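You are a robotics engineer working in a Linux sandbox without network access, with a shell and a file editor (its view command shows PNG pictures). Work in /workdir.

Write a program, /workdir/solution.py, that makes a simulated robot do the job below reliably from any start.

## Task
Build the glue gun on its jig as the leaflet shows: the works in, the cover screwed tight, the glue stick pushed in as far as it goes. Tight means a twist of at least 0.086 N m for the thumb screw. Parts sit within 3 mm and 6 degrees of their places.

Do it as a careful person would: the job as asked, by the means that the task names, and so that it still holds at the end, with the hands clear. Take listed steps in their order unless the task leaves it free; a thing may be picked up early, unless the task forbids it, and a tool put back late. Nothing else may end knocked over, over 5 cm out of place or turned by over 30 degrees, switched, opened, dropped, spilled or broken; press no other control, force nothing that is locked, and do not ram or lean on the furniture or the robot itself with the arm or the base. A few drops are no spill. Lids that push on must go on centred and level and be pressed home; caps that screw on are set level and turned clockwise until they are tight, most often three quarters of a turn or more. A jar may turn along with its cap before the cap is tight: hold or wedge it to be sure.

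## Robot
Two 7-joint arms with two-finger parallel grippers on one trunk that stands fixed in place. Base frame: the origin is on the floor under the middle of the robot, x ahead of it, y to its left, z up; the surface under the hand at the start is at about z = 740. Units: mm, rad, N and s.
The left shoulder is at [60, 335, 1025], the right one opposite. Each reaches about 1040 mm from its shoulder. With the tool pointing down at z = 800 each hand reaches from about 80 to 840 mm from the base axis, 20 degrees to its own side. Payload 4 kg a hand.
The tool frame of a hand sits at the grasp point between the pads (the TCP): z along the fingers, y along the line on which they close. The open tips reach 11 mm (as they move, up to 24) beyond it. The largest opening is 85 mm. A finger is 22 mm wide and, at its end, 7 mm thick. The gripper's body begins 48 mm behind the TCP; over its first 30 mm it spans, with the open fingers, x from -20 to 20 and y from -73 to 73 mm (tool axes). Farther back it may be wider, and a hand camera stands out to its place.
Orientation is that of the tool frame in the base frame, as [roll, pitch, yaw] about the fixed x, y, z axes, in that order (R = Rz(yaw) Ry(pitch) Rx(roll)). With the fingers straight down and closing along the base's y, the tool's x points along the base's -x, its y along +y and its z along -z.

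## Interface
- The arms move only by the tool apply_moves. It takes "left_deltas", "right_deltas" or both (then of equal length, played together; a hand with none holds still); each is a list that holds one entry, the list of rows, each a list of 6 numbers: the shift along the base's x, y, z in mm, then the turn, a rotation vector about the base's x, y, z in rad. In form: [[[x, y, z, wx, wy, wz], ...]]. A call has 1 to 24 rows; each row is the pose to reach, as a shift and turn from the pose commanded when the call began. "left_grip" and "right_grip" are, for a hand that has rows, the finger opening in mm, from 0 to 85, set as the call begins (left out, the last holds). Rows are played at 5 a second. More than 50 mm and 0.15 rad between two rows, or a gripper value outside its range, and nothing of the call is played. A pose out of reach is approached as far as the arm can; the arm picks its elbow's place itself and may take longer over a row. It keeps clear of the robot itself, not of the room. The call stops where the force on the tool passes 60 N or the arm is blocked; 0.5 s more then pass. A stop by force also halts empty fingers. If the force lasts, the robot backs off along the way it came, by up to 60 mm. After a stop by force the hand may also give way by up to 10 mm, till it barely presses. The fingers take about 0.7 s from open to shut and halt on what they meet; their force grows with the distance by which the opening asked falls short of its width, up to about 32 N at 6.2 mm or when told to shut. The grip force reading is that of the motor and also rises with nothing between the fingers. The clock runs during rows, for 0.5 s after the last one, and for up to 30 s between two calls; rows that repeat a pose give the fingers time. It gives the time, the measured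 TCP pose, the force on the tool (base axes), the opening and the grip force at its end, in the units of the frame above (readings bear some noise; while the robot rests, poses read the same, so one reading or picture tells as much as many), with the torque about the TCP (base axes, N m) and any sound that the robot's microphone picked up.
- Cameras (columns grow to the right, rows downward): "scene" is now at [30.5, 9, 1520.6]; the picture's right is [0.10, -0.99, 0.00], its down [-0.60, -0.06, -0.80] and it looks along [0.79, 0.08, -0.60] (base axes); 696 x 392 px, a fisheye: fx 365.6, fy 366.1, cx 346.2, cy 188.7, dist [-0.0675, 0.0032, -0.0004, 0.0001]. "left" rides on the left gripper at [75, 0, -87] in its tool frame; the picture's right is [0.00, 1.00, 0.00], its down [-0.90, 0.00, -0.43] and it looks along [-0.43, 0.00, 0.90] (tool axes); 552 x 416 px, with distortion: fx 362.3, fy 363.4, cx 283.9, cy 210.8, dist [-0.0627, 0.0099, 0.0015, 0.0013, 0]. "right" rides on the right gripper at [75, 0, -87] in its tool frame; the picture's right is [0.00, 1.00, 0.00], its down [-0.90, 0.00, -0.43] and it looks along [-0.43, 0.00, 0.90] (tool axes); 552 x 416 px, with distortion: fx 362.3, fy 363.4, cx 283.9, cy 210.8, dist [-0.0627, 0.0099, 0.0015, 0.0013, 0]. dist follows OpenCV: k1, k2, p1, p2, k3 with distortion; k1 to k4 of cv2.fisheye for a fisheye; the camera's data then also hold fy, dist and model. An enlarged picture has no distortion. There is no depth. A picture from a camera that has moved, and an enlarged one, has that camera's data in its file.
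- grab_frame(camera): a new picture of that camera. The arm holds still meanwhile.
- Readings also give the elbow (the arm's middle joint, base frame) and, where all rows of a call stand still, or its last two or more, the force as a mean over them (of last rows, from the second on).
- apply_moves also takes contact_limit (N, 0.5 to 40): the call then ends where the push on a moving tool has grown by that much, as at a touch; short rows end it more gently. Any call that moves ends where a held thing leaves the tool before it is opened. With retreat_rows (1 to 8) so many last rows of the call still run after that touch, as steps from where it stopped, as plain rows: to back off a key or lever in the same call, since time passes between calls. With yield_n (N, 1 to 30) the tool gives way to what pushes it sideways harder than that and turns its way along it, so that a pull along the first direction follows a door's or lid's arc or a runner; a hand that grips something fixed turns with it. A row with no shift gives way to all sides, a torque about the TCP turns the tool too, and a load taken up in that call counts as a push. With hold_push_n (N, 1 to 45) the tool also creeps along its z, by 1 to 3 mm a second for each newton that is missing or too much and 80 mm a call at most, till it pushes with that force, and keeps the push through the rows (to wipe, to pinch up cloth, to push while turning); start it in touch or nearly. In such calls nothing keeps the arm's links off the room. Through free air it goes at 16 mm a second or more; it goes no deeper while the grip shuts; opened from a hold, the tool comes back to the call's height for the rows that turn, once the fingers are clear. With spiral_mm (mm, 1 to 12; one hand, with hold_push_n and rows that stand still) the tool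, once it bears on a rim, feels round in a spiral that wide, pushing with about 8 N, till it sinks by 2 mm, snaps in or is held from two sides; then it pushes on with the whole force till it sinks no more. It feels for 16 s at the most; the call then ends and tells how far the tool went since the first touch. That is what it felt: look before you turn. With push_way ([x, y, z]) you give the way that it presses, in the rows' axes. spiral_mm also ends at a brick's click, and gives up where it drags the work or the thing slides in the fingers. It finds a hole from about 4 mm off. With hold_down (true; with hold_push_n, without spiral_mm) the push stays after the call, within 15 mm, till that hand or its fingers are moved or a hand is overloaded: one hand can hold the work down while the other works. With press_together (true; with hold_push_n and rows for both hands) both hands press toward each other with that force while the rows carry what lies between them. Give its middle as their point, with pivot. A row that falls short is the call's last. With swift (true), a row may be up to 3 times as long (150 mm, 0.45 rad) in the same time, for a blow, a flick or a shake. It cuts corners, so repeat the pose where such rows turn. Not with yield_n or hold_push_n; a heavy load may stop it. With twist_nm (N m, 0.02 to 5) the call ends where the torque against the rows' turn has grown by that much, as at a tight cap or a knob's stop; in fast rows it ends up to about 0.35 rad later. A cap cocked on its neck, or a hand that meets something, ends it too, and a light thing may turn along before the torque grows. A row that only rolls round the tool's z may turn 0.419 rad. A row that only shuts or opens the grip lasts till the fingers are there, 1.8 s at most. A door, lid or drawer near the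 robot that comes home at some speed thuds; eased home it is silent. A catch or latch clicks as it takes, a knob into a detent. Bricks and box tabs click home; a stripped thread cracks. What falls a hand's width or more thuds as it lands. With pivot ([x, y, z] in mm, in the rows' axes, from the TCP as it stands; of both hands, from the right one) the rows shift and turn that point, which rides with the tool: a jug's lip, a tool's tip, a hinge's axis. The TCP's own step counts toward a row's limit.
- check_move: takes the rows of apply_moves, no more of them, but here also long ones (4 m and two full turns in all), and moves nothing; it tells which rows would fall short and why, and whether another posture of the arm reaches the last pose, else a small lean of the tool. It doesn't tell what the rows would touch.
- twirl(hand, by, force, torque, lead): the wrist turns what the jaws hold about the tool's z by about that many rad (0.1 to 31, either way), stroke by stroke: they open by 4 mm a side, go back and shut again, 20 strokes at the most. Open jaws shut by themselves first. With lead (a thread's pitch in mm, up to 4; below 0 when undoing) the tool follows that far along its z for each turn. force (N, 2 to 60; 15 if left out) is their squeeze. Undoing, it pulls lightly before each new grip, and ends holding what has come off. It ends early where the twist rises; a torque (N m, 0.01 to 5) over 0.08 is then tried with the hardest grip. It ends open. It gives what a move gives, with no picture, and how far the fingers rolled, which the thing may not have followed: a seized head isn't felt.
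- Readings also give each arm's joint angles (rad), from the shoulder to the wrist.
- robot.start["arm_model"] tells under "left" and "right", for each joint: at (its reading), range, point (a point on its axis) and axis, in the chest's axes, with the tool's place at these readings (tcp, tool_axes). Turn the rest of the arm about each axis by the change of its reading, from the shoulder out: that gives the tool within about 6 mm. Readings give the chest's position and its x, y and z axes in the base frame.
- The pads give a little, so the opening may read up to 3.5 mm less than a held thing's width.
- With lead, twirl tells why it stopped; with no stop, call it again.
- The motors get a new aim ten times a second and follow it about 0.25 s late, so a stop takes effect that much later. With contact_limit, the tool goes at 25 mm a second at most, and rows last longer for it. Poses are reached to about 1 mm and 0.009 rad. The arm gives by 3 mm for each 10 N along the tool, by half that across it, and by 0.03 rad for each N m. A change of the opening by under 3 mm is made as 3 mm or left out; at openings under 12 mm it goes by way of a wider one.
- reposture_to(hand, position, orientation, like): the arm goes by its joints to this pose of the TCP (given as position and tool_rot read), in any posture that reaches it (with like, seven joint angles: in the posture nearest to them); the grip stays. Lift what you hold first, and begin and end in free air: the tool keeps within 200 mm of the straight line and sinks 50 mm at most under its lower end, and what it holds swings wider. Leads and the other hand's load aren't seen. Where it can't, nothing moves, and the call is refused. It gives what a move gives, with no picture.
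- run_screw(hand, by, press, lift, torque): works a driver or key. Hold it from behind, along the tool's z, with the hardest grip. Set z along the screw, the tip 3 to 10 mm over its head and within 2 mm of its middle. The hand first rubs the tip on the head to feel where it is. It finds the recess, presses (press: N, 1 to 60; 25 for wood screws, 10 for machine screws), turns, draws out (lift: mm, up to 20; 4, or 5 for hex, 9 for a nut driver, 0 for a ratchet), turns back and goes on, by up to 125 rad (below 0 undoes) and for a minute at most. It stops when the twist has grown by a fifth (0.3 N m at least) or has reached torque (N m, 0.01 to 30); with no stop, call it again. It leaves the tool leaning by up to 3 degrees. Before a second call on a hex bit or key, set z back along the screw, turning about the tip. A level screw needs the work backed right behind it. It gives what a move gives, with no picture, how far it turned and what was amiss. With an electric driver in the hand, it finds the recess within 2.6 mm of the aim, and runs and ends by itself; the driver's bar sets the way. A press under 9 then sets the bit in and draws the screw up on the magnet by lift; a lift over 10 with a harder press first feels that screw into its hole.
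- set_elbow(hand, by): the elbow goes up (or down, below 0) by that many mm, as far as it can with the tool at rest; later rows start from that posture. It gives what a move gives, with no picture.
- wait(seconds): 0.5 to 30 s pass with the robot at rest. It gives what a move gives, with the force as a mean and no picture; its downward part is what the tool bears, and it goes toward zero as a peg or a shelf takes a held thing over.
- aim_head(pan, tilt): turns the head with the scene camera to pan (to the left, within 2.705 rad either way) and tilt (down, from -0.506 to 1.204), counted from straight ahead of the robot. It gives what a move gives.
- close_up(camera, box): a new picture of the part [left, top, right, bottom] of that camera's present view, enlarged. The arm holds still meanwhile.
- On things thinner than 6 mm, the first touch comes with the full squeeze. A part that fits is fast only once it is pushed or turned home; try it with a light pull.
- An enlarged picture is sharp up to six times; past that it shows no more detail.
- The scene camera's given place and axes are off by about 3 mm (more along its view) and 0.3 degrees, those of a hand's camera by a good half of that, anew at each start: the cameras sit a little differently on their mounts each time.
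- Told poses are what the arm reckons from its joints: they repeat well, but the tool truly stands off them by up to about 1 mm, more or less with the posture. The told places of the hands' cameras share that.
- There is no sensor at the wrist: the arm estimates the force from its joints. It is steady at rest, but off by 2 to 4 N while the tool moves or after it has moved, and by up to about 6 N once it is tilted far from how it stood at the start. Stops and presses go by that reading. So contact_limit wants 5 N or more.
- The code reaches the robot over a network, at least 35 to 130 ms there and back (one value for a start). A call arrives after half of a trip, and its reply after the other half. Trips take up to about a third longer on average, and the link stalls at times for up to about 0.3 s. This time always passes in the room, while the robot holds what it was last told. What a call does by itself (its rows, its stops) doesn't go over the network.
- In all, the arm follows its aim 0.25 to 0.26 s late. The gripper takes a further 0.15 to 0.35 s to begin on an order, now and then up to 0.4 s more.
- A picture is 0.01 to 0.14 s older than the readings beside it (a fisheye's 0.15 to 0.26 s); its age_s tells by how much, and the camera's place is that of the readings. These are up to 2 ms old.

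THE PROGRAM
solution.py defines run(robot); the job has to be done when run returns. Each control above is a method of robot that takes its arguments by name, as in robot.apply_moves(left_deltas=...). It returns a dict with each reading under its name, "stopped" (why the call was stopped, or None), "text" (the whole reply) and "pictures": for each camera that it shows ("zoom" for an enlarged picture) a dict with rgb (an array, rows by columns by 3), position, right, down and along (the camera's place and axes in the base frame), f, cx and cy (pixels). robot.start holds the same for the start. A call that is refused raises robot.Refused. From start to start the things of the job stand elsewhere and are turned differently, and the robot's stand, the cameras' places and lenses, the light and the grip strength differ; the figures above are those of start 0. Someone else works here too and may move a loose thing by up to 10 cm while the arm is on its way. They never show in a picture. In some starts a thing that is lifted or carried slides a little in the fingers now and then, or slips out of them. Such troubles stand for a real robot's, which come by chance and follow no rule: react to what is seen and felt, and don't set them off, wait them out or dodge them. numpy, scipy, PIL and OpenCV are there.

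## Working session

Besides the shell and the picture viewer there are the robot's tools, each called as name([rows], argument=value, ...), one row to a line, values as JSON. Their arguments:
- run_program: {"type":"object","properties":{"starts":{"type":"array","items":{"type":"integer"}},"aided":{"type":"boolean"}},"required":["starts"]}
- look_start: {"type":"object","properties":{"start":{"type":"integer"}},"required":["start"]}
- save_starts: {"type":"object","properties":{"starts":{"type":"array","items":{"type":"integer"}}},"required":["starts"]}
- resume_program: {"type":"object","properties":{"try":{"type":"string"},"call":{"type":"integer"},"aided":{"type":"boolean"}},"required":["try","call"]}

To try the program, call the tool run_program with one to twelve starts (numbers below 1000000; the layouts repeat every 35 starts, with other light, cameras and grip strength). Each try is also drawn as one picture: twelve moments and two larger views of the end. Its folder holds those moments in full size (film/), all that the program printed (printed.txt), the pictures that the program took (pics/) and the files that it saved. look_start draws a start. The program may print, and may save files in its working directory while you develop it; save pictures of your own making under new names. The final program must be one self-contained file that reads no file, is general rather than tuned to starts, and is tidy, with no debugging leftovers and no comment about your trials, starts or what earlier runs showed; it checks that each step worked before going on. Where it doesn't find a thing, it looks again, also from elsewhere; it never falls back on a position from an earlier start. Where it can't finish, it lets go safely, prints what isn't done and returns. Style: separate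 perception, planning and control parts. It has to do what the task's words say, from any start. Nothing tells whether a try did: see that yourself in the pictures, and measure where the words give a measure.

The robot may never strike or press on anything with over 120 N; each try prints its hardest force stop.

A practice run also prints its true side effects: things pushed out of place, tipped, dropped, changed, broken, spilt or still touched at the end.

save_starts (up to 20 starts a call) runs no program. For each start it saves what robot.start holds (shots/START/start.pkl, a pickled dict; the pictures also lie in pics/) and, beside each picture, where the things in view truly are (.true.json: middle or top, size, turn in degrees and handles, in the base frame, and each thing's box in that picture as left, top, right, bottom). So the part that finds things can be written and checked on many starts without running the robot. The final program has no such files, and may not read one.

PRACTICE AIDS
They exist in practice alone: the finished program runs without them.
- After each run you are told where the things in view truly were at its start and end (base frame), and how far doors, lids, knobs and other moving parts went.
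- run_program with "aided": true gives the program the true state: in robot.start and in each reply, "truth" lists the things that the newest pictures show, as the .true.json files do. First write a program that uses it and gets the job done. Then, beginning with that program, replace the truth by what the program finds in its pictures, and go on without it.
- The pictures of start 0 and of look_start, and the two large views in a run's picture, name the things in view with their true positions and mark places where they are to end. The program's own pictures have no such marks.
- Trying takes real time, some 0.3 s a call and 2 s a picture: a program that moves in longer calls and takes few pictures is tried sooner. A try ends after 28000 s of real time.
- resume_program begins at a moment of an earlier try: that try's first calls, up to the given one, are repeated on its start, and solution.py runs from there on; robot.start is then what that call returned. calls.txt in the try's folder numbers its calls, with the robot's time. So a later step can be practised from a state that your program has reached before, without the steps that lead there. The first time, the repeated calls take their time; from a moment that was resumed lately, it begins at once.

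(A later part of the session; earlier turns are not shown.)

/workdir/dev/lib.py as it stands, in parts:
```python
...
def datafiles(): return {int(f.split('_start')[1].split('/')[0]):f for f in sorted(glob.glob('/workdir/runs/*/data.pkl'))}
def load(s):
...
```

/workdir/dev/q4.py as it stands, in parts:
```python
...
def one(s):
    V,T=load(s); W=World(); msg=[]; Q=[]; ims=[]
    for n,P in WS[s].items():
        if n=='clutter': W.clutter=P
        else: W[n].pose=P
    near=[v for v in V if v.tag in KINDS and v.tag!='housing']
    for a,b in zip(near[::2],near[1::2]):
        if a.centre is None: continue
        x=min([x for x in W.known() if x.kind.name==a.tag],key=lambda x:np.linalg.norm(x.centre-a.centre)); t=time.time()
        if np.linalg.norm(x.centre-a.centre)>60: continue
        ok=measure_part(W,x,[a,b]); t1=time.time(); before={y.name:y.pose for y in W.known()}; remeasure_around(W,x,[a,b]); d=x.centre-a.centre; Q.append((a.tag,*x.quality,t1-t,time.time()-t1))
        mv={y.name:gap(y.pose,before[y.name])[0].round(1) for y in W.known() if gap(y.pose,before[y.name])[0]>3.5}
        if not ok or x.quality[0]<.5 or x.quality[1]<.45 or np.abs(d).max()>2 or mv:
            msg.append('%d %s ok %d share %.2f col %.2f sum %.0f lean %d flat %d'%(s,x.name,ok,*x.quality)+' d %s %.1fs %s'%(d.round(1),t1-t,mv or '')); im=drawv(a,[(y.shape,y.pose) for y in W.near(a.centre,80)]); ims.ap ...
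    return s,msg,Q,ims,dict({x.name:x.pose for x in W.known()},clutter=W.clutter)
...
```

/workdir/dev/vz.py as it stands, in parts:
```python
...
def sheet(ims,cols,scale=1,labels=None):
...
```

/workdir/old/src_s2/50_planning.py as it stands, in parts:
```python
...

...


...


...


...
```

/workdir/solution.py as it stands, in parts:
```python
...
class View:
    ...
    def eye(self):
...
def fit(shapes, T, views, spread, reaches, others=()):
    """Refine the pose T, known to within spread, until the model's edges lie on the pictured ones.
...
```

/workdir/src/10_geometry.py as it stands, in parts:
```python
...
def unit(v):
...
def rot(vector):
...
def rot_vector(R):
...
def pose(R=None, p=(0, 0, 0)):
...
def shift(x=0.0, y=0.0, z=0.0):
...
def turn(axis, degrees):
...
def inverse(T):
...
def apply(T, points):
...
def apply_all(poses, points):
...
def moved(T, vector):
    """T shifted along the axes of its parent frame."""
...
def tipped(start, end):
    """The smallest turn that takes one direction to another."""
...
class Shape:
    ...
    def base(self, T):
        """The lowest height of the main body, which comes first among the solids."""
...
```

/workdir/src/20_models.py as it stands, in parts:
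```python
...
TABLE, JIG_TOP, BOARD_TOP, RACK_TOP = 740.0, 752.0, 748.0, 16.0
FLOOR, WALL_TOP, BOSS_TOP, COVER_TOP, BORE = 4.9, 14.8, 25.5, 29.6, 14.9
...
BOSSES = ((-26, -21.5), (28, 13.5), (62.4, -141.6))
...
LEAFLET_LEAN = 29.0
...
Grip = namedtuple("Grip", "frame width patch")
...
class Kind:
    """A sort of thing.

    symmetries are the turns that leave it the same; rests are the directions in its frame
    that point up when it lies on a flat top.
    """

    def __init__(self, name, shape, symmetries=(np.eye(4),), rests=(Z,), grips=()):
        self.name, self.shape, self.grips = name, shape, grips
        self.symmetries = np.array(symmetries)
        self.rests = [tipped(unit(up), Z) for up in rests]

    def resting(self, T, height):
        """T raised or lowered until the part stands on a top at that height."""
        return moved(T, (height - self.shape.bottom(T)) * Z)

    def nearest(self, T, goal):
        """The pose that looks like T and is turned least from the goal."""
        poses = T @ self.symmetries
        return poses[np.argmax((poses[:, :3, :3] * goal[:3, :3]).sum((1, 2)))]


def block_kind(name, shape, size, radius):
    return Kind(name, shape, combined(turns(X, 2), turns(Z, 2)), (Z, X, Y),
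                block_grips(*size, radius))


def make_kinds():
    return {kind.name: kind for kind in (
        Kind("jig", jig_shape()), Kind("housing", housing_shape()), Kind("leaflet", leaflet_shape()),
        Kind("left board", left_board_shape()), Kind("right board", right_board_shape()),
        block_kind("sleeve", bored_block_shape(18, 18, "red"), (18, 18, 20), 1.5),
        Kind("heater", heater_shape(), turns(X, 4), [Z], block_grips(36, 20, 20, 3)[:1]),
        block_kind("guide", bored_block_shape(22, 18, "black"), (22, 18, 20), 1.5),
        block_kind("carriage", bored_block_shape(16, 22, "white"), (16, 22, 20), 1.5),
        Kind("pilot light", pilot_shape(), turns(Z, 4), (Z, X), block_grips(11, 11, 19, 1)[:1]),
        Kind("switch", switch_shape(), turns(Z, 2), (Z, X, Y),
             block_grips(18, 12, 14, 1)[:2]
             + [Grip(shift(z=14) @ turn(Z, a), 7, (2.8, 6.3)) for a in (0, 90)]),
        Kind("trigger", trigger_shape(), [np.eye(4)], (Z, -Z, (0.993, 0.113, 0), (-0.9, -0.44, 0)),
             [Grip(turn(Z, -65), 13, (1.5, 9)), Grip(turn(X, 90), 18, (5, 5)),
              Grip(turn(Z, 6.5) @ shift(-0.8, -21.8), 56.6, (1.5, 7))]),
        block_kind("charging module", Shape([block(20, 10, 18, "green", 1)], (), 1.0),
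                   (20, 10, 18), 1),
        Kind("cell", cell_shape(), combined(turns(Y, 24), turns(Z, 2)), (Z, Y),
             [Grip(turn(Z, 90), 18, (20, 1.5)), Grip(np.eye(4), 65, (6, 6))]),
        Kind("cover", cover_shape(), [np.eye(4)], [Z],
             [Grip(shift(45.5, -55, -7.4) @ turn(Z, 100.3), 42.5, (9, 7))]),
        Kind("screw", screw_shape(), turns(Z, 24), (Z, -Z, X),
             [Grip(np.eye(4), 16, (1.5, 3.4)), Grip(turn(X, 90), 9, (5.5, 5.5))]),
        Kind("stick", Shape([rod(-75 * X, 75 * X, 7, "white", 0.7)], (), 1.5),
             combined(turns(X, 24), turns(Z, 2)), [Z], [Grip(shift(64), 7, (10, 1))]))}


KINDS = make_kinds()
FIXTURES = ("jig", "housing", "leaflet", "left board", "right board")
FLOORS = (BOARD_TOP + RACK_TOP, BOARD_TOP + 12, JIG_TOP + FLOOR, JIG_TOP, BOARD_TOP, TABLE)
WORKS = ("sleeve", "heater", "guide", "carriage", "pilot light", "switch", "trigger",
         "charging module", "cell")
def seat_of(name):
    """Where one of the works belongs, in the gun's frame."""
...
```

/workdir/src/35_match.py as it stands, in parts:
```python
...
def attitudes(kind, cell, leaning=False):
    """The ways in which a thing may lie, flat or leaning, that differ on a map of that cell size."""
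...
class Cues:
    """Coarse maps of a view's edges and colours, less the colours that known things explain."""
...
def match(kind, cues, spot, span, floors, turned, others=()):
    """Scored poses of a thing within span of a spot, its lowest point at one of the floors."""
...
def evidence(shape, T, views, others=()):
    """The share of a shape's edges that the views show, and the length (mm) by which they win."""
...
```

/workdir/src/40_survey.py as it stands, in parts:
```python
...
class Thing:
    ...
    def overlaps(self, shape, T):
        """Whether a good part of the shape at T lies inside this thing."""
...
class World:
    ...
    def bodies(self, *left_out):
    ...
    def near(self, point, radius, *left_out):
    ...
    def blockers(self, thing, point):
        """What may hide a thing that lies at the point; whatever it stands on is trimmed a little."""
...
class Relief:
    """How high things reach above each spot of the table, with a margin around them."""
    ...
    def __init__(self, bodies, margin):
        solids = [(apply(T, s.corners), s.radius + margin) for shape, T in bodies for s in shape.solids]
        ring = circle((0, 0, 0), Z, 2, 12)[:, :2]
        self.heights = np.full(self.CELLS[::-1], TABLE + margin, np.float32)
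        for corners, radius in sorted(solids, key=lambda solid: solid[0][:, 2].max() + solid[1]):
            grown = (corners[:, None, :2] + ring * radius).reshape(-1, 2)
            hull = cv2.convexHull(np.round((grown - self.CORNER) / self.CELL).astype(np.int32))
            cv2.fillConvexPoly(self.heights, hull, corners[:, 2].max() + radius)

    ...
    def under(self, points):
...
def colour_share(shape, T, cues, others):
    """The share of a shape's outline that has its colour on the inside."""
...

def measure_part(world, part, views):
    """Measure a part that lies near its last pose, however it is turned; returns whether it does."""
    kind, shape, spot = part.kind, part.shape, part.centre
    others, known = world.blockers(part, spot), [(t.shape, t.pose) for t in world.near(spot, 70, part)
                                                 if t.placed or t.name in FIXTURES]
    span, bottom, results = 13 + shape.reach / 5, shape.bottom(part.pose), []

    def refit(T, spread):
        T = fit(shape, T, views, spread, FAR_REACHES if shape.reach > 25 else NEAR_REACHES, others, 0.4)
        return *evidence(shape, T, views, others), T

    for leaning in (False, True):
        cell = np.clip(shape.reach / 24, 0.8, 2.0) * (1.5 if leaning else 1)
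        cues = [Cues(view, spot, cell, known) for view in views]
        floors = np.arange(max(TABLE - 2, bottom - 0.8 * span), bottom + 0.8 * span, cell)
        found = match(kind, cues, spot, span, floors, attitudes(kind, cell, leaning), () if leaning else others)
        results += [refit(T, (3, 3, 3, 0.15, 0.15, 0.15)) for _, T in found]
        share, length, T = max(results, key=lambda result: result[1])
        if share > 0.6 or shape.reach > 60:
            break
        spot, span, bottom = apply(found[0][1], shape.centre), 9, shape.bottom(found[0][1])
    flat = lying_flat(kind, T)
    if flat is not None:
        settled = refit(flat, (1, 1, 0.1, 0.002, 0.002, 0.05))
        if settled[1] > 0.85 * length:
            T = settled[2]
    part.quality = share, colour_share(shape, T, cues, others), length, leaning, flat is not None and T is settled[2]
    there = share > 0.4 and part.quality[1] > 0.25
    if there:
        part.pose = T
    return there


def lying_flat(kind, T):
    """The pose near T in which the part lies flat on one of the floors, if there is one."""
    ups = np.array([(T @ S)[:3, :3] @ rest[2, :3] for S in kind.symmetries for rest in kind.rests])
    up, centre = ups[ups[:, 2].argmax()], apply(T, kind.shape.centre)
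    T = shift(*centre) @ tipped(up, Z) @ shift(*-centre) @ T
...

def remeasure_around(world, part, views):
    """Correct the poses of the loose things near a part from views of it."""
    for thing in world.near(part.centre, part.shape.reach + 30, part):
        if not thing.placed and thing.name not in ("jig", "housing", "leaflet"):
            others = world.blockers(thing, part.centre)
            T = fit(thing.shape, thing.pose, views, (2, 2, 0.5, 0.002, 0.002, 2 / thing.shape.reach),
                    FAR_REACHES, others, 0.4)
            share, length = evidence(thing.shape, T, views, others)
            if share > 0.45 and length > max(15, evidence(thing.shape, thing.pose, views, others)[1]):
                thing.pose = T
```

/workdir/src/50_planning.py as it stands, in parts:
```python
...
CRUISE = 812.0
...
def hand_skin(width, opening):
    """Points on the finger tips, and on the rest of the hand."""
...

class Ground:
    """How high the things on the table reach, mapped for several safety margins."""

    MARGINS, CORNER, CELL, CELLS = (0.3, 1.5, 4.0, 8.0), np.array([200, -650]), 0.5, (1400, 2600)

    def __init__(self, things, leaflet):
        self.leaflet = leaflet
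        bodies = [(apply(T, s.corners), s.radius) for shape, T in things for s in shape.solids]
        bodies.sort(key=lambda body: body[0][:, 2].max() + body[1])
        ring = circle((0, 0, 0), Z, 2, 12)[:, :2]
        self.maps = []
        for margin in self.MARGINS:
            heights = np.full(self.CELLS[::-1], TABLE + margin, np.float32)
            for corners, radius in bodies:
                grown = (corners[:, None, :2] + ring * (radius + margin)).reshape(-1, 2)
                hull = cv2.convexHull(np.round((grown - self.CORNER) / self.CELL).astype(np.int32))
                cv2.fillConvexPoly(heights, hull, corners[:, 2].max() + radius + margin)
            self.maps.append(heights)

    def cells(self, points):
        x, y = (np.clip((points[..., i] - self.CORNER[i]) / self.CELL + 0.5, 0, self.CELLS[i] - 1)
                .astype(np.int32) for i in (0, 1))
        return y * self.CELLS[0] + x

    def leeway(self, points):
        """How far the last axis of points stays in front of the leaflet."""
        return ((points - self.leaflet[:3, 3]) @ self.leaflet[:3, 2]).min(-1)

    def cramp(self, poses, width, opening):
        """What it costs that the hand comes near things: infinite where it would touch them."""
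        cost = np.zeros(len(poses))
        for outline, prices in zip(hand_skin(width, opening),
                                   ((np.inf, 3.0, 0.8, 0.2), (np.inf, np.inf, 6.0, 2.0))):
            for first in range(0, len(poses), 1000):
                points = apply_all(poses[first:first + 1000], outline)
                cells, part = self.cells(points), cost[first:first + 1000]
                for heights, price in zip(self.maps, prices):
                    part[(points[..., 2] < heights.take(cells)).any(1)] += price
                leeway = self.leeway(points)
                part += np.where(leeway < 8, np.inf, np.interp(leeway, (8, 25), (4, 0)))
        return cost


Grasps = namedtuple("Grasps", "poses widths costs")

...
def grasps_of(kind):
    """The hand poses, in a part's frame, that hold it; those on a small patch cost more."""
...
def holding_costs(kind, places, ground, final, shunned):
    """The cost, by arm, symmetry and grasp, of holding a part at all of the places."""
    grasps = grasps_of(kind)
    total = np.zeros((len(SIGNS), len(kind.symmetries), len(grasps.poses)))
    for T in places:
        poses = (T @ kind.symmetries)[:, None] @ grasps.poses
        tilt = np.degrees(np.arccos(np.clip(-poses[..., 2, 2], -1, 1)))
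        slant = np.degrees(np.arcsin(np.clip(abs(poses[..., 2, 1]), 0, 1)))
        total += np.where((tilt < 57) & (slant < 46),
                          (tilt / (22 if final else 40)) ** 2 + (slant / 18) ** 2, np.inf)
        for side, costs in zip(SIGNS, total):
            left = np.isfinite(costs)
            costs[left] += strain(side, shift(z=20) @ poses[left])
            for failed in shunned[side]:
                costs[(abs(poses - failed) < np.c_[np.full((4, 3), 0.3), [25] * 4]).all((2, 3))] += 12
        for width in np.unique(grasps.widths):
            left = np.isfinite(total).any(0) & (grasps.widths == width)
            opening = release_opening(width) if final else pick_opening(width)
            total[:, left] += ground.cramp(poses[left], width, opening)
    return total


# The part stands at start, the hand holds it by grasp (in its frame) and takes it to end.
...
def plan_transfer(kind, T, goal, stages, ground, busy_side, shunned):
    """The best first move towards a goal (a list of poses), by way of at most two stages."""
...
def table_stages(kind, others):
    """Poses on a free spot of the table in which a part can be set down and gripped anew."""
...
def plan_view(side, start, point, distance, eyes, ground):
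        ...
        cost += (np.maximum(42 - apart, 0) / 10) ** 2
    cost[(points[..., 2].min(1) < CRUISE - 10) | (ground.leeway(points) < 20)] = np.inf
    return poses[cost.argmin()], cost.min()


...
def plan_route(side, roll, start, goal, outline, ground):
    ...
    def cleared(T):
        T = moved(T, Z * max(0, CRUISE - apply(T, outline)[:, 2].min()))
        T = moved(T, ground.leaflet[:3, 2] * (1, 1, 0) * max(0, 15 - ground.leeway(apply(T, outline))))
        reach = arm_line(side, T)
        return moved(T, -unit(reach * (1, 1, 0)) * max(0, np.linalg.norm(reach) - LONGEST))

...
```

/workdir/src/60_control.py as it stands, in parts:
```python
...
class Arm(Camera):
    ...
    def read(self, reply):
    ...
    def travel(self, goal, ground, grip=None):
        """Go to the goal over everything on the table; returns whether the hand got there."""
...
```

```bash
cd /workdir && sed -i "s/v.tag in KINDS and v.tag!='housing'/v.tag in KINDS and v.tag not in FIXTURES/" dev/q4.py && OMP_NUM_THREADS=1 timeout 570 python dev/q4.py 2>&1 | tail -70
```

```text
19 stick ok 1 share 0.63 col 0.87 sum 210 lean 0 flat 1 d [0.6 0.5 4.5] 0.6s 
44 sleeve ok 1 share 0.73 col 1.00 sum 105 lean 0 flat 0 d [-0.1  0.5 -2.5] 0.4s 
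44 trigger ok 1 share 0.60 col 0.90 sum 143 lean 0 flat 0 d [-0.1  0.1 -2.6] 1.1s 
44 carriage ok 1 share 0.70 col 0.87 sum 98 lean 0 flat 0 d [-0.4  0.4 -2.1] 0.4s 
44 screw 2 ok 1 share 0.62 col 0.95 sum 57 lean 0 flat 0 d [-0.2  0.1 -2.4] 0.3s 
48 charging module ok 1 share 0.66 col 0.42 sum 76 lean 0 flat 1 d [ 0.2 -1.5 -0. ] 0.3s 
48 cover ok 0 share 0.35 col 0.98 sum 80 lean 0 flat 1 d [ 1.  -0.3 -0.4] 1.6s 
49 screw 3 ok 1 share 0.62 col 0.85 sum 55 lean 0 flat 1 d [ 0.3  2.1 -2. ] 0.3s 
57 screw 2 ok 1 share 0.69 col 0.70 sum 50 lean 0 flat 0 d [2.3 0.6 0.6] 0.2s 
sleeve share [0.638 0.718] colour [0.971 1.   ] lean 0.00 flat 0.75 t 0.4 0.1
heater share [0.506 0.681] colour [0.587 0.644] lean 0.17 flat 0.58 t 0.9 0.1
guide share [0.519 0.655] colour [0.703 0.844] lean 0.08 flat 0.83 t 0.5 0.1
carriage share [0.668 0.748] colour [0.591 0.722] lean 0.00 flat 0.67 t 0.4 0.1
pilot light share [0.611 0.704] colour [0.48  0.546] lean 0.00 flat 0.83 t 0.3 0.1
switch share [0.674 0.704] colour [0.769 0.899] lean 0.00 flat 0.67 t 0.5 0.1
trigger share [0.547 0.598] colour [0.54 0.79] lean 0.58 flat 0.25 t 4.4 0.1
charging module share [0.594 0.683] colour [0.417 0.997] lean 0.25 flat 0.67 t 0.6 0.1
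cell share [0.679 0.76 ] colour [0.925 0.955] lean 0.00 flat 0.50 t 0.3 0.1
cover share [0.353 0.667] colour [0.742 0.949] lean 0.00 flat 0.58 t 1.7 0.3
screw share [0.53  0.661] colour [0.677 0.892] lean 0.11 flat 0.50 t 0.3 0.1
stick share [0.56  0.666] colour [0.836 0.905] lean 0.00 flat 0.27 t 0.5 0.2
```

```bash
cd /workdir && cat > dev/q5.py <<'E'
exec(open('/workdir/dev/lib.py').read())
WS=pickle.load(open('/workdir/data/worlds2.pkl','rb'))
for s in datafiles():
    V,T=load(s); near=[v for v in V if v.tag in KINDS and v.tag not in FIXTURES]; out={'left':[],'right':[]}
    for a,b in zip(near[::2],near[1::2]):
        k=KINDS[a.tag]
        if a.tag in('cover','stick'): continue
        P=min([P for n,P in WS[s].items() if n.startswith(a.tag)],key=lambda P:np.linalg.norm(apply(P,k.shape.centre)-a.centre))
        F=fit(k.shape,P,[a,b],(3,3,3,.1,.1,.1),NEAR_REACHES,(),.4)
        if lying_flat(k,F) is not None: out[a.cam].append(min(k.shape.base(F)-np.array([740,748,764]),key=abs))
    hv=[v for v in V if v.tag=='housing']; H=fit(KINDS['housing'].shape,WS[s]['housing'],hv,(3,3,3,.01,.01,.1),NEAR_REACHES,(),.4)
    print(s,{c:np.round(o,1).tolist() for c,o in out.items()},hv[0].cam,'housing z',H[2,3].round(1))
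E
OMP_NUM_THREADS=1 python dev/q5.py; cat dev/p2.py
```

```text
0 {'left': [-1.1, -1.6, -1.3, -1.4, -1.1, -1.4, -1.3, -1.6, -1.7], 'right': [0.1]} left housing z 751.0
15 {'left': [-0.4, -0.5, -0.3, -0.2, -0.5, -0.1, -0.4, -0.9], 'right': [-1.6, -1.6]} left housing z 752.1
19 {'left': [-0.6, -1.0, -0.7, -0.4, -0.3, -1.6, -1.8, -0.6], 'right': [-0.8, -0.2, -0.2]} left housing z 752.0
36 {'left': [-0.8, -0.7, -0.9, -0.4, -1.2, -0.8, -1.0, -1.2, -0.5, -0.4, -1.2], 'right': [1.0]} left housing z 751.6
39 {'left': [-1.2, -1.5, -1.3, -1.1, -1.4, -1.1, -1.1, -1.1], 'right': [0.3]} left housing z 751.1
40 {'left': [0.0, 0.7, 0.4, 0.3, -0.3, 0.7, 0.5, -0.4, 0.6, 0.2], 'right': [-0.2]} left housing z 752.7
42 {'left': [-1.1, -0.3, -0.3, -0.2, -0.1, -0.9, -0.3, -0.7, -0.4, -1.0, -1.2], 'right': []} left housing z 752.1
43 {'left': [-0.8, -0.5, -0.7, -0.5, -1.8, -0.7, -0.8, -1.6, -0.7, -1.0], 'right': [0.1]} left housing z 751.2
44 {'left': [-1.6, -1.7, -2.7, -2.0, -1.7, -2.0, -2.0, -2.2], 'right': [-0.3, 0.3]} left housing z 750.2
48 {'left': [-0.6, -0.8, -0.8, -0.8, -0.8, -0.7, -1.2, -1.0, -0.5, -0.9, -0.7], 'right': [-0.1]} left housing z 751.7
49 {'left': [-0.3, -0.4, -0.6, -0.7, -0.5, -1.1, -0.4, -0.4, -1.0], 'right': [0.0]} left housing z 751.4
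57 {'left': [-0.3, -0.2, -0.3, -0.5, -0.2, -0.3, -0.5, -0.2, -0.5], 'right': [-0.2]} left housing z 752.3
exec(open('/workdir/dev/lib.py').read())
def calviews(s,side):
    d=pickle.load(open(datafiles()[s],'rb')); out=[]
    for r in d['views']:
        if r['tag']=='cal' and r['cam']==side:
            v=mkview(r); v.pose=inverse(r['hand'])@v.pose; v.slack=v.slack/20; v.width=r['width']; out.append(v)
    return out
if __name__=='__main__':
    ims=[]
    for s in datafiles():
        for side in SIGNS:
            V=calviews(s,side); S=[pad_shape(v.width) for v in V]
            T=fit(S,np.eye(4),V,[3]*3+[.002]*3,(4,4,3,3,2,2,1.5,1,1,.5,.5,.3,.3))
            print(s,side,d6(inverse(T),np.eye(4)).round(2),[round(evidence(a,T,[v])[0],2) for a,v in zip(S,V)])
            ims.append(drawv(V[1],[(S[1],T)]))
    vz.save('/tmp/a.png',vz.sheet(ims,6,.6))
```

```bash
cd /workdir && python - <<'E'
p='/workdir/src/40_survey.py'; s=open(p).read()
a=s.index("def measure_part("); b=s.index("def remeasure_around(")
s=s[:a]+'''def measure_part(world, part, views):
    """The pose of a part that lies near its last one, however it is turned; None if it is gone."""
    kind, shape, spot = part.kind, part.shape, part.centre
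    around, others = world.near(spot, 70, part), world.blockers(part, spot)
    known = [(t.shape, t.pose) for t in around if t.placed or t.name in FIXTURES]
    span, bottom, results = 13 + shape.reach / 5, shape.bottom(part.pose), []
    reaches = FAR_REACHES if shape.reach > 25 else NEAR_REACHES
    for leaning in (False, True):
        cell = np.clip(shape.reach / 24, 0.8, 1.6) * (1.5 if leaning else 1)
        cues = [Cues(view, spot, cell, known) for view in views]
        floors = np.arange(max(TABLE - 3, bottom - 0.8 * span), bottom + 0.8 * span, cell)
        found = match(kind, cues, spot, span, floors, attitudes(kind, cell, leaning),
                      () if leaning else others)
        for _, T in found:
            T = fit(shape, T, views, (3, 3, 3, 0.15, 0.15, 0.15), reaches, others, 0.4)
            results.append((*evidence(shape, T, views, others), T))
        share, _, T = max(results, key=lambda result: result[1])
        if share > 0.6 or shape.reach > 60:
            break
        spot, span, bottom = apply(found[0][1], shape.centre), 9, shape.bottom(found[0][1])
    colour = colour_share(shape, T, cues, others)
    part.quality = share, colour, leaning
    taken = any(t.overlaps(shape, T) for t in around if t.name not in FIXTURES)
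    return T if share > 0.3 and colour > 0.25 and share + colour > 0.85 and not taken else None


def lying_flat(kind, T):
    """The pose near T in which the part lies flat on one of the floors, if there is one."""
    ups = np.array([(T @ S)[:3, :3] @ rest[2, :3] for S in kind.symmetries for rest in kind.rests])
    up, centre = ups[ups[:, 2].argmax()], apply(T, kind.shape.centre)
    T = shift(*centre) @ tipped(up, Z) @ shift(*-centre) @ T
    drop = min(np.subtract(FLOORS, kind.shape.base(T)), key=abs)
    level = up[2] > np.cos(max(0.035, 1.3 / kind.shape.reach))
    return moved(T, drop * Z) if level and abs(drop) < 2.6 else None


'''+s[b:]
open(p,'w').write(s)

p='/workdir/src/50_planning.py'; s=open(p).read()
a=s.index("class Ground:"); b=s.index("Grasps = ")
s=s[:a]+'''class Ground:
    """What the hands must keep clear of: reliefs with several safety margins, and the leaflet."""

    def __init__(self, bodies, leaflet):
        self.sheet = None if leaflet is None else leaflet @ turn(Y, LEAFLET_LEAN) @ shift(-4)
        self.reliefs = [Relief(bodies, margin) for margin in (0.3, 1.5, 4.0, 8.0)]

    def leeway(self, points):
        """How far the last axis of points stays in front of the leaflet."""
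        if self.sheet is None:
            return np.full(points.shape[:-2], np.inf)
        return ((self.sheet[:3, 3] - points) @ self.sheet[:3, 0]).min(-1)

    def headroom(self, points):
        """How far the last axis of points stays above the height for travel."""
        return (points[..., 2] - np.maximum(CRUISE, self.reliefs[-1].under(points) + 8)).min(-1)

    def cramp(self, poses, width, opening):
        """What it costs that the hand comes near things: infinite where it would touch them."""
        cost = np.zeros(len(poses))
        for outline, prices in zip(hand_skin(width, opening),
                                   ((np.inf, 3.0, 0.8, 0.2), (np.inf, np.inf, 6.0, 2.0))):
            for first in range(0, len(poses), 1000):
                points = apply_all(poses[first:first + 1000], outline)
                cells, part = Relief.cells(points), cost[first:first + 1000]
                for relief, price in zip(self.reliefs, prices):
                    part[(points[..., 2] < relief.heights.take(cells)).any(1)] += price
                leeway = self.leeway(points)
                part += np.where(leeway < 6, np.inf, np.interp(leeway, (6, 22), (4, 0)))
        return cost


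def backed(poses, distance):
    """Hand poses drawn back as steeply as can be without moving across the pads."""
    pads = poses[..., :3, 1]
    result = poses.copy()
    result[..., :3, 3] += distance * unit(Z - pads * pads[..., 2:])
    return result


'''+s[b:]
s=s.replace('''            total[:, left] += ground.cramp(poses[left], width, opening)
''','''            total[:, left] += ground.cramp(poses[left], width, opening)
            left &= np.isfinite(total).any(0) & (slant > 8)
            total[:, left] += ground.cramp(backed(poses[left], 8), width, opening) / 2
''')
s=s.replace("cost[(points[..., 2].min(1) < CRUISE - 10) | (ground.leeway(points) < 20)] = np.inf","cost[(ground.headroom(points) < -6) | (ground.leeway(points) < 20)] = np.inf")
s=s.replace('''        T = moved(T, Z * max(0, CRUISE - apply(T, outline)[:, 2].min()))
        T = moved(T, ground.leaflet[:3, 2] * (1, 1, 0) * max(0, 15 - ground.leeway(apply(T, outline))))
''','''        T = moved(T, Z * max(0, -ground.headroom(apply(T, outline))))
        T = moved(T, -X * max(0, 15 - ground.leeway(apply(T, outline))))
''')
open(p,'w').write(s)
p='/workdir/src/40_survey.py'; s=open(p).read()
s=s.replace('''        solids = [(apply(T, s.corners), s.radius + margin) for shape, T in bodies for s in shape.solids]
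''','''        solids = [(apply(T, s.corners), s.radius + margin) for shape, T in bodies for s in shape.solids
                  if shape is not KINDS["leaflet"].shape]
''')
open(p,'w').write(s)
E
sed -i "s/ok=measure_part(W,x,\[a,b\]); t1/P=measure_part(W,x,[a,b]); ok=P is not None; F=lying_flat(x.kind,P) if ok else None; x.pose=F if F is not None else moved(P,(0,0,.7)) if ok else x.pose; x.quality=(*x.quality[:2],0,x.quality[2],F is not None); t1/" dev/q4.py
OMP_NUM_THREADS=1 timeout 570 python dev/q4.py 2>&1 | tail -22
cat > dev/q6.py <<'E'
exec(open('/workdir/dev/lib.py').read())
from multiprocessing import Pool
cv2.setNumThreads(1)
WS=pickle.load(open('/workdir/data/worlds2.pkl','rb'))
def one(s):
    W=World(); msg=[]
    for n,P in WS[s].items():
        if n=='clutter': W.clutter=P
        else: W[n].pose=P
    gun=W['housing'].pose; side='left'
    for name in WORKS+('cover','screw 1','screw 2','screw 3','stick'):
        x=W[name]; t=time.time()
        if name in WORKS: goal=[gun@shift(z=4.5*(name=='cell'))@seat_of(name)]
        elif name=='cover': goal=[gun@shift(z=COVER_TOP)]
        elif name=='stick': goal=[gun@shift(75+tip,0,BORE) for tip in (90,-30)]
        else: goal=[gun@shift(*BOSSES[int(name[-1])-1],COVER_TOP+9.2)]
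        out=''
        for i in range(4):
            g=Ground(W.bodies(x),W['leaflet'].pose); stages=table_stages(x.kind,np.array([y.centre for y in W.known(x)]))
            p=plan_transfer(x.kind,x.pose,goal,stages,g,side,{'left':[],'right':[]})
            if p is None: out+=' NONE'; break
            tl=lambda T: np.degrees(np.arccos(-(T@p.grasp)[2,2]))
            out+=' %s%.0f(w%.0f %.0f>%.0f)'%(p.side[0].upper(),p.cost,p.width,tl(p.start),tl(p.end)); side=p.side; x.pose=p.end
            if p.final: break
        x.pose=goal[-1] if name!='cell' else gun@seat_of(name)
        msg.append('%s:%s'%(name[:4]+name[-1],out)+(' %.0fs'%(time.time()-t) if time.time()-t>5 else ''))
    return '%d '%s+'; '.join(msg)
with Pool(2) as p: print(*p.map(one,[int(a) for a in sys.argv[1:]] or list(datafiles()),1),sep='\n')
E
OMP_NUM_THREADS=1 timeout 400 python dev/q6.py 0 19 2>&1 | tail
```

```text
48 charging module ok 1 share 0.66 col 0.42 sum 0 lean 0 flat 1 d [ 0.1 -1.4  0. ] 0.3s 
48 stick ok 1 share 0.72 col 0.90 sum 0 lean 0 flat 0 d [ 0.1  4.8 -0.2] 0.5s 
49 stick ok 1 share 0.74 col 0.86 sum 0 lean 0 flat 0 d [-0.6 -4.1  0.5] 0.5s 
49 cover ok 1 share 0.49 col 0.91 sum 0 lean 0 flat 1 d [0.2 1.1 0.4] 1.9s 
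57 screw 2 ok 1 share 0.69 col 0.70 sum 0 lean 0 flat 0 d [2.3 0.6 1.3] 0.2s 
sleeve share [0.633 0.719] colour [0.971 1.   ] lean 0.00 flat 0.92 t 0.3 0.1
heater share [0.565 0.666] colour [0.585 0.666] lean 0.17 flat 0.67 t 0.8 0.1
guide share [0.519 0.655] colour [0.697 0.836] lean 0.08 flat 1.00 t 0.5 0.1
carriage share [0.672 0.745] colour [0.581 0.719] lean 0.00 flat 1.00 t 0.3 0.1
pilot light share [0.606 0.706] colour [0.472 0.544] lean 0.00 flat 1.00 t 0.3 0.1
switch share [0.674 0.706] colour [0.766 0.904] lean 0.00 flat 1.00 t 0.5 0.1
trigger share [0.547 0.597] colour [0.636 0.805] lean 0.75 flat 0.08 t 5.2 0.1
charging module share [0.593 0.683] colour [0.423 0.993] lean 0.17 flat 0.92 t 0.5 0.1
cell share [0.678 0.759] colour [0.916 0.957] lean 0.00 flat 0.75 t 0.3 0.1
cover share [0.485 0.67 ] colour [0.77 0.96] lean 0.00 flat 1.00 t 1.9 0.3
screw share [0.514 0.658] colour [0.677 0.901] lean 0.11 flat 0.86 t 0.3 0.1
stick share [0.558 0.672] colour [0.856 0.905] lean 0.00 flat 0.00 t 0.6 0.2
0 sleee: L2(w18 15>15); heatr: R18(w20 40>40) L6(w20 25>25); guide: R5(w18 25>25); carre: L7(w16 25>25); pilot: L3(w11 15>15); swith: L10(w7 55>35); trigr: R5(w13 8>5); chare: L23(w20 45>45) L3(w20 5>5); celll: L4(w65 5>10); cover: R3(w42 0>0); scre1: R28(w16 38>55) R3(w16 10>10) 12s; scre2: R5(w16 10>10); scre3: R27(w16 44>55) R2(w16 0>0) 12s; stick: R2(w7 15>10)
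19 sleee: L15(w18 35>55) R2(w18 5>5); heatr: L16(w20 16>15) R5(w20 15>15); guide: L16(w18 50>40) R3(w18 0>0); carre: R5(w16 25>25); pilot: R4(w11 20>20); swith: R7(w7 40>40); trigr: R36(w57 0>0) R24(w57 55>35) R3(w13 0>0) 5s; chare: L9(w10 13>25); celll: R4(w65 0>0); cover: R2(w42 5>5); scre1: R21(w16 35>55) R3(w16 5>5) 10s; scre2: R4(w16 5>5); scre3: R4(w16 0>0); stick: R2(w7 17>0)
```

```bash
cd /workdir && python - <<'E'
p='/workdir/src/20_models.py'; s=open(p).read()
s=s.replace('''    that point up when it lies on a flat top.
    """

    def __init__(self, name, shape, symmetries=(np.eye(4),), rests=(Z,), grips=()):
        self.name, self.shape, self.grips = name, shape, grips
''','''    that point up when it lies on a flat top; a round thing has an axis.
    """

    def __init__(self, name, shape, symmetries=(np.eye(4),), rests=(Z,), grips=(), axis=None):
        self.name, self.shape, self.grips, self.axis = name, shape, grips, axis
''')
s=s.replace('''        poses = T @ self.symmetries
        return poses[np.argmax((poses[:, :3, :3] * goal[:3, :3]).sum((1, 2)))]
''','''        poses = T @ self.symmetries
        T = poses[np.argmax((poses[:, :3, :3] * goal[:3, :3]).sum((1, 2)))]
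        if self.axis is None:
            return T
        return T @ pose(rot(self.axis * (rot_vector(T[:3, :3].T @ goal[:3, :3]) @ self.axis)))

    def rolled(self, T):
        """The pose that looks like T in which a round thing has a level direction across it."""
        if self.axis is None or abs(T[2, :3] @ self.axis) > 0.98:
            return T
        return T @ tipped(np.roll(self.axis, 1), unit(np.cross(T[2, :3], self.axis)))
''')
s=s.replace("Grip(np.eye(4), 65, (6, 6))]),","Grip(np.eye(4), 65, (6, 6))], Y),").replace("Grip(turn(X, 90), 9, (5.5, 5.5))]),","Grip(turn(X, 90), 9, (5.5, 5.5))], Z),").replace("[Grip(shift(64), 7, (10, 1))]))}","[Grip(shift(64), 7, (10, 1))], X))}")
open(p,'w').write(s)
p='/workdir/src/40_survey.py'; s=open(p).read()
s=s.replace("    return T if share > 0.3 and colour > 0.25 and share + colour > 0.85 and not taken else None","    there = share > 0.3 and colour > 0.25 and share + colour > 0.85 and not taken\n    return kind.rolled(T) if there else None")
open(p,'w').write(s)
E
OMP_NUM_THREADS=1 timeout 270 python dev/q4.py 2>&1 | tail -4;  OMP_NUM_THREADS=1 timeout 300 python dev/q6.py 2>&1 | tail -13
```

```text
cell share [0.678 0.759] colour [0.916 0.957] lean 0.00 flat 0.83 t 0.3 0.1
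cover share [0.486 0.655] colour [0.77 0.96] lean 0.00 flat 1.00 t 1.9 0.3
screw share [0.514 0.658] colour [0.677 0.901] lean 0.11 flat 0.86 t 0.3 0.1
stick share [0.558 0.672] colour [0.856 0.905] lean 0.00 flat 1.00 t 0.6 0.2
  tl=lambda T: np.degrees(np.arccos(-(T@p.grasp)[2,2]))
0 sleee: L2(w18 15>15); heatr: R18(w20 40>40) L6(w20 25>25); guide: R5(w18 25>25); carre: L7(w16 25>25); pilot: L3(w11 15>15); swith: L10(w7 55>35); trigr: R5(w13 8>5); chare: L23(w20 45>45) L3(w20 5>5); celll: L4(w65 5>10); cover: R3(w42 0>0); scre1: R28(w16 38>55) R3(w16 10>10) 10s; scre2: R5(w16 10>10); scre3: R31(w16 7>0) R18(w16 55>35) R2(w16 0>0) 21s; stick: R3(w7 16>5)
15 sleee: L2(w18 10>10); heatr: L5(w20 5>5); guide: R3(w18 15>15); carre: R28(w22 20>20) R16(w22 40>50) R2(w22 0>0); pilot: R3(w11 10>10); swith: R2(w7 10>10); trigr: R4(w13 22>5); chare: L18(w10 35>55) L3(w20 0>0); celll: L4(w65 5>5); cover: R3(w42 nan>0); scre1: R18(w16 55>35) R2(w16 0>0) 11s; scre2: NONE 11s; scre3: NONE 10s; stick: NONE
19 sleee: L15(w18 35>55) R2(w18 5>5); heatr: L16(w20 16>15) R5(w20 15>15); guide: L16(w18 50>40) R3(w18 0>0); carre: R5(w16 25>25); pilot: R4(w11 20>20); swith: R7(w7 40>40); trigr: R36(w57 0>0) R24(w57 55>35) R3(w13 0>0) 5s; chare: L9(w10 13>25); celll: R4(w65 0>0); cover: R2(w42 5>5); scre1: R21(w16 35>55) R3(w16 5>5) 11s; scre2: R4(w16 5>5); scre3: R4(w16 0>0); stick: R2(w7 15>0)
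36 sleee: L2(w18 10>10); heatr: L3(w20 10>10); guide: L16(w22 40>50) R3(w18 0>0); carre: R5(w22 20>20); pilot: L4(w11 10>10); swith: L3(w7 15>15); trigr: R3(w13 2>5); chare: R4(w20 10>10); celll: R3(w65 15>0); cover: R2(w42 5>5); scre1: L26(w16 42>50) L3(w16 5>5) 11s; scre2: R19(w16 55>35) R2(w16 0>0) 11s; scre3: R4(w16 0>0); stick: R1(w7 5>5)
39 sleee: L11(w18 45>45); heatr: L3(w20 5>5); guide: L3(w22 15>15); carre: L3(w22 10>10); pilot: L3(w11 5>5); swith: L2(w7 10>10); trigr: L3(w13 8>5); chare: R21(w20 50>40) R3(w20 0>0); celll: R4(w65 13>5); cover: R2(w42 0>0); scre1: R19(w16 35>55) R2(w16 0>0) 11s; scre2: R33(w16 5>5) R18(w16 55>35) R3(w16 5>5) 21s; scre3: R4(w16 0>0); stick: R2(w7 15>0)
40 sleee: L15(w18 35>55); heatr: L3(w20 6>0); guide: L16(w18 40>50) R3(w18 0>0); carre: L4(w22 15>15); pilot: L3(w11 5>5); swith: L23(w18 20>20) L10(w7 55>35); trigr: L3(w13 8>5); chare: L3(w20 0>0); celll: L4(w65 15>0); cover: R3(w42 nan>0); scre1: L26(w16 42>50) L3(w16 5>5) 11s; scre2: L30(w9 5>5) R19(w16 55>35) R3(w16 5>5) 20s; scre3: R4(w16 0>0); stick: R1(w7 0>0)
42 sleee: L1(w18 5>5); heatr: L3(w20 10>10); guide: L3(w22 15>15); carre: L3(w22 10>10); pilot: L18(w11 45>45); swith: L2(w7 10>10); trigr: L3(w13 18>15); chare: L33(w20 0>0) R21(w20 50>40) R3(w20 0>0); celll: R3(w65 0>0); cover: R2(w42 5>5); scre1: L27(w16 42>50) L3(w16 5>5) 11s; scre2: L5(w16 15>15); scre3: L26(w16 35>55) L2(w16 0>0) 11s; stick: R2(w7 0>0)
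43 sleee: L9(w18 55>35); heatr: R12(w20 35>35); guide: R25(w22 35>55) R3(w22 10>10); carre: L6(w16 25>25); pilot: L3(w11 10>10); swith: L2(w7 15>15); trigr: L4(w13 25>10); chare: L3(w20 nan>0); celll: L3(w65 5>5); cover: R3(w42 10>10); scre1: R30(w16 0>0) R18(w16 55>35) R4(w16 15>15) 19s; scre2: R31(w9 10>5) R19(w16 55>35) 20s; scre3: R24(w16 40>50) R2(w16 0>0) 10s; stick: R3(w7 15>15)
44 sleee: L23(w18 35>55) L2(w18 10>10); heatr: L4(w20 10>10); guide: L4(w22 20>20); carre: L2(w16 15>15); pilot: L3(w11 15>15); swith: L3(w7 15>15); trigr: L3(w13 20>15); chare: L23(w20 50>40) L3(w20 0>0); celll: L4(w65 5>5); cover: R3(w42 10>10); scre1: R29(w16 0>0) R18(w16 55>35) R2(w16 0>0) 22s; scre2: R36(w16 6>0) R18(w16 55>35) R2(w16 0>0) 21s; scre3: R30(w9 10>5) L19(w16 55>35) L2(w16 0>0) 22s; stick: R2(w7 5>5)
48 sleee: L1(w18 5>5); heatr: L6(w20 23>0); guide: L16(w22 50>40) R3(w18 0>0); carre: L3(w16 10>10); pilot: L3(w11 5>5); swith: L2(w7 10>10); trigr: L3(w13 8>5); chare: L3(w20 0>0); celll: L3(w65 0>0); cover: R3(w42 10>10); scre1: R19(w16 40>50) R2(w16 0>0) 10s; scre2: R30(w9 5>5) R18(w16 55>35) R3(w16 5>5) 19s; scre3: R4(w16 0>0); stick: R2(w7 15>0)
49 sleee: L2(w18 10>10); heatr: L14(w20 5>5) L4(w20 15>15); guide: L4(w22 15>15); carre: L5(w16 10>10); pilot: L3(w11 10>10); swith: L2(w7 15>15); trigr: L3(w13 13>10); chare: L3(w20 0>0); celll: L3(w65 5>5); cover: R3(w42 10>10); scre1: L20(w16 55>35) L3(w16 5>5) 10s; scre2: L5(w16 9>15); scre3: L30(w9 9>5) R19(w16 55>35) R2(w16 0>0) 20s; stick: R3(w7 21>15)
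57 sleee: L2(w18 15>15); heatr: L5(w20 20>20); guide: L15(w22 50>40); carre: L6(w16 15>15); pilot: L3(w11 15>15); swith: L21(w12 5>5) R12(w7 50>40); trigr: R3(w13 13>10); chare: L24(w20 35>55) L3(w20 5>5); celll: L4(w65 9>10); cover: R3(w42 0>0); scre1: R19(w16 55>35) 10s; scre2: R5(w16 7>10); scre3: R3(w16 0>0); stick: R3(w7 18>10)
```

```bash
cd /workdir && cat > dev/q1.py <<'E'
exec(open('/workdir/dev/lib.py').read())
WS=pickle.load(open('/workdir/data/worlds2.pkl','rb')); W=World()
for n,P in WS[15].items():
    if n=='clutter': W.clutter=P
    else: W[n].pose=P
gun=W['housing'].pose
for x in W.screws:
    print(x.name,apply(inverse(gun),x.centre),x.pose[:3,2],x.shape.base(x.pose),x.shape.bottom(x.pose))
    for skip in ((),(W['cover'],)):
        g=Ground(W.bodies(x,*skip),W['leaflet'].pose); t=holding_costs(x.kind,[x.pose],g,False,{'left':[],'right':[]}); print(np.isfinite(t).sum((1,2)),t.min((1,2)))
print(apply(inverse(gun),W['right board'].pose[:3,3]),apply(inverse(gun),W['stick'].centre),len(grasps_of(KINDS['screw']).poses))
E
python dev/q1.py
```

```text
screw 1 [ 262.94  -218.297   -3.893] [-0.126 -0.992  0.   ] 740.0 740.0
[ 735 2138] [0.605 0.   ]
[ 735 2187] [0.605 0.   ]
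screw 2 [ 136.31  -103.696   -0.532] [-0.  0. -1.] 739.9530340150459 739.9530340150459
[175 564] [1.391 0.2  ]
[175 568] [1.391 0.2  ]
screw 3 [124.436  13.357  -0.684] [ 0. -0. -1.] 739.9495870124473 739.9495870124473
[ 95 724] [1.563 0.2  ]
[ 95 753] [1.563 0.2  ]
[246.429 -52.103  -5.252] [-122.306   95.702   -8.738] 3297
```

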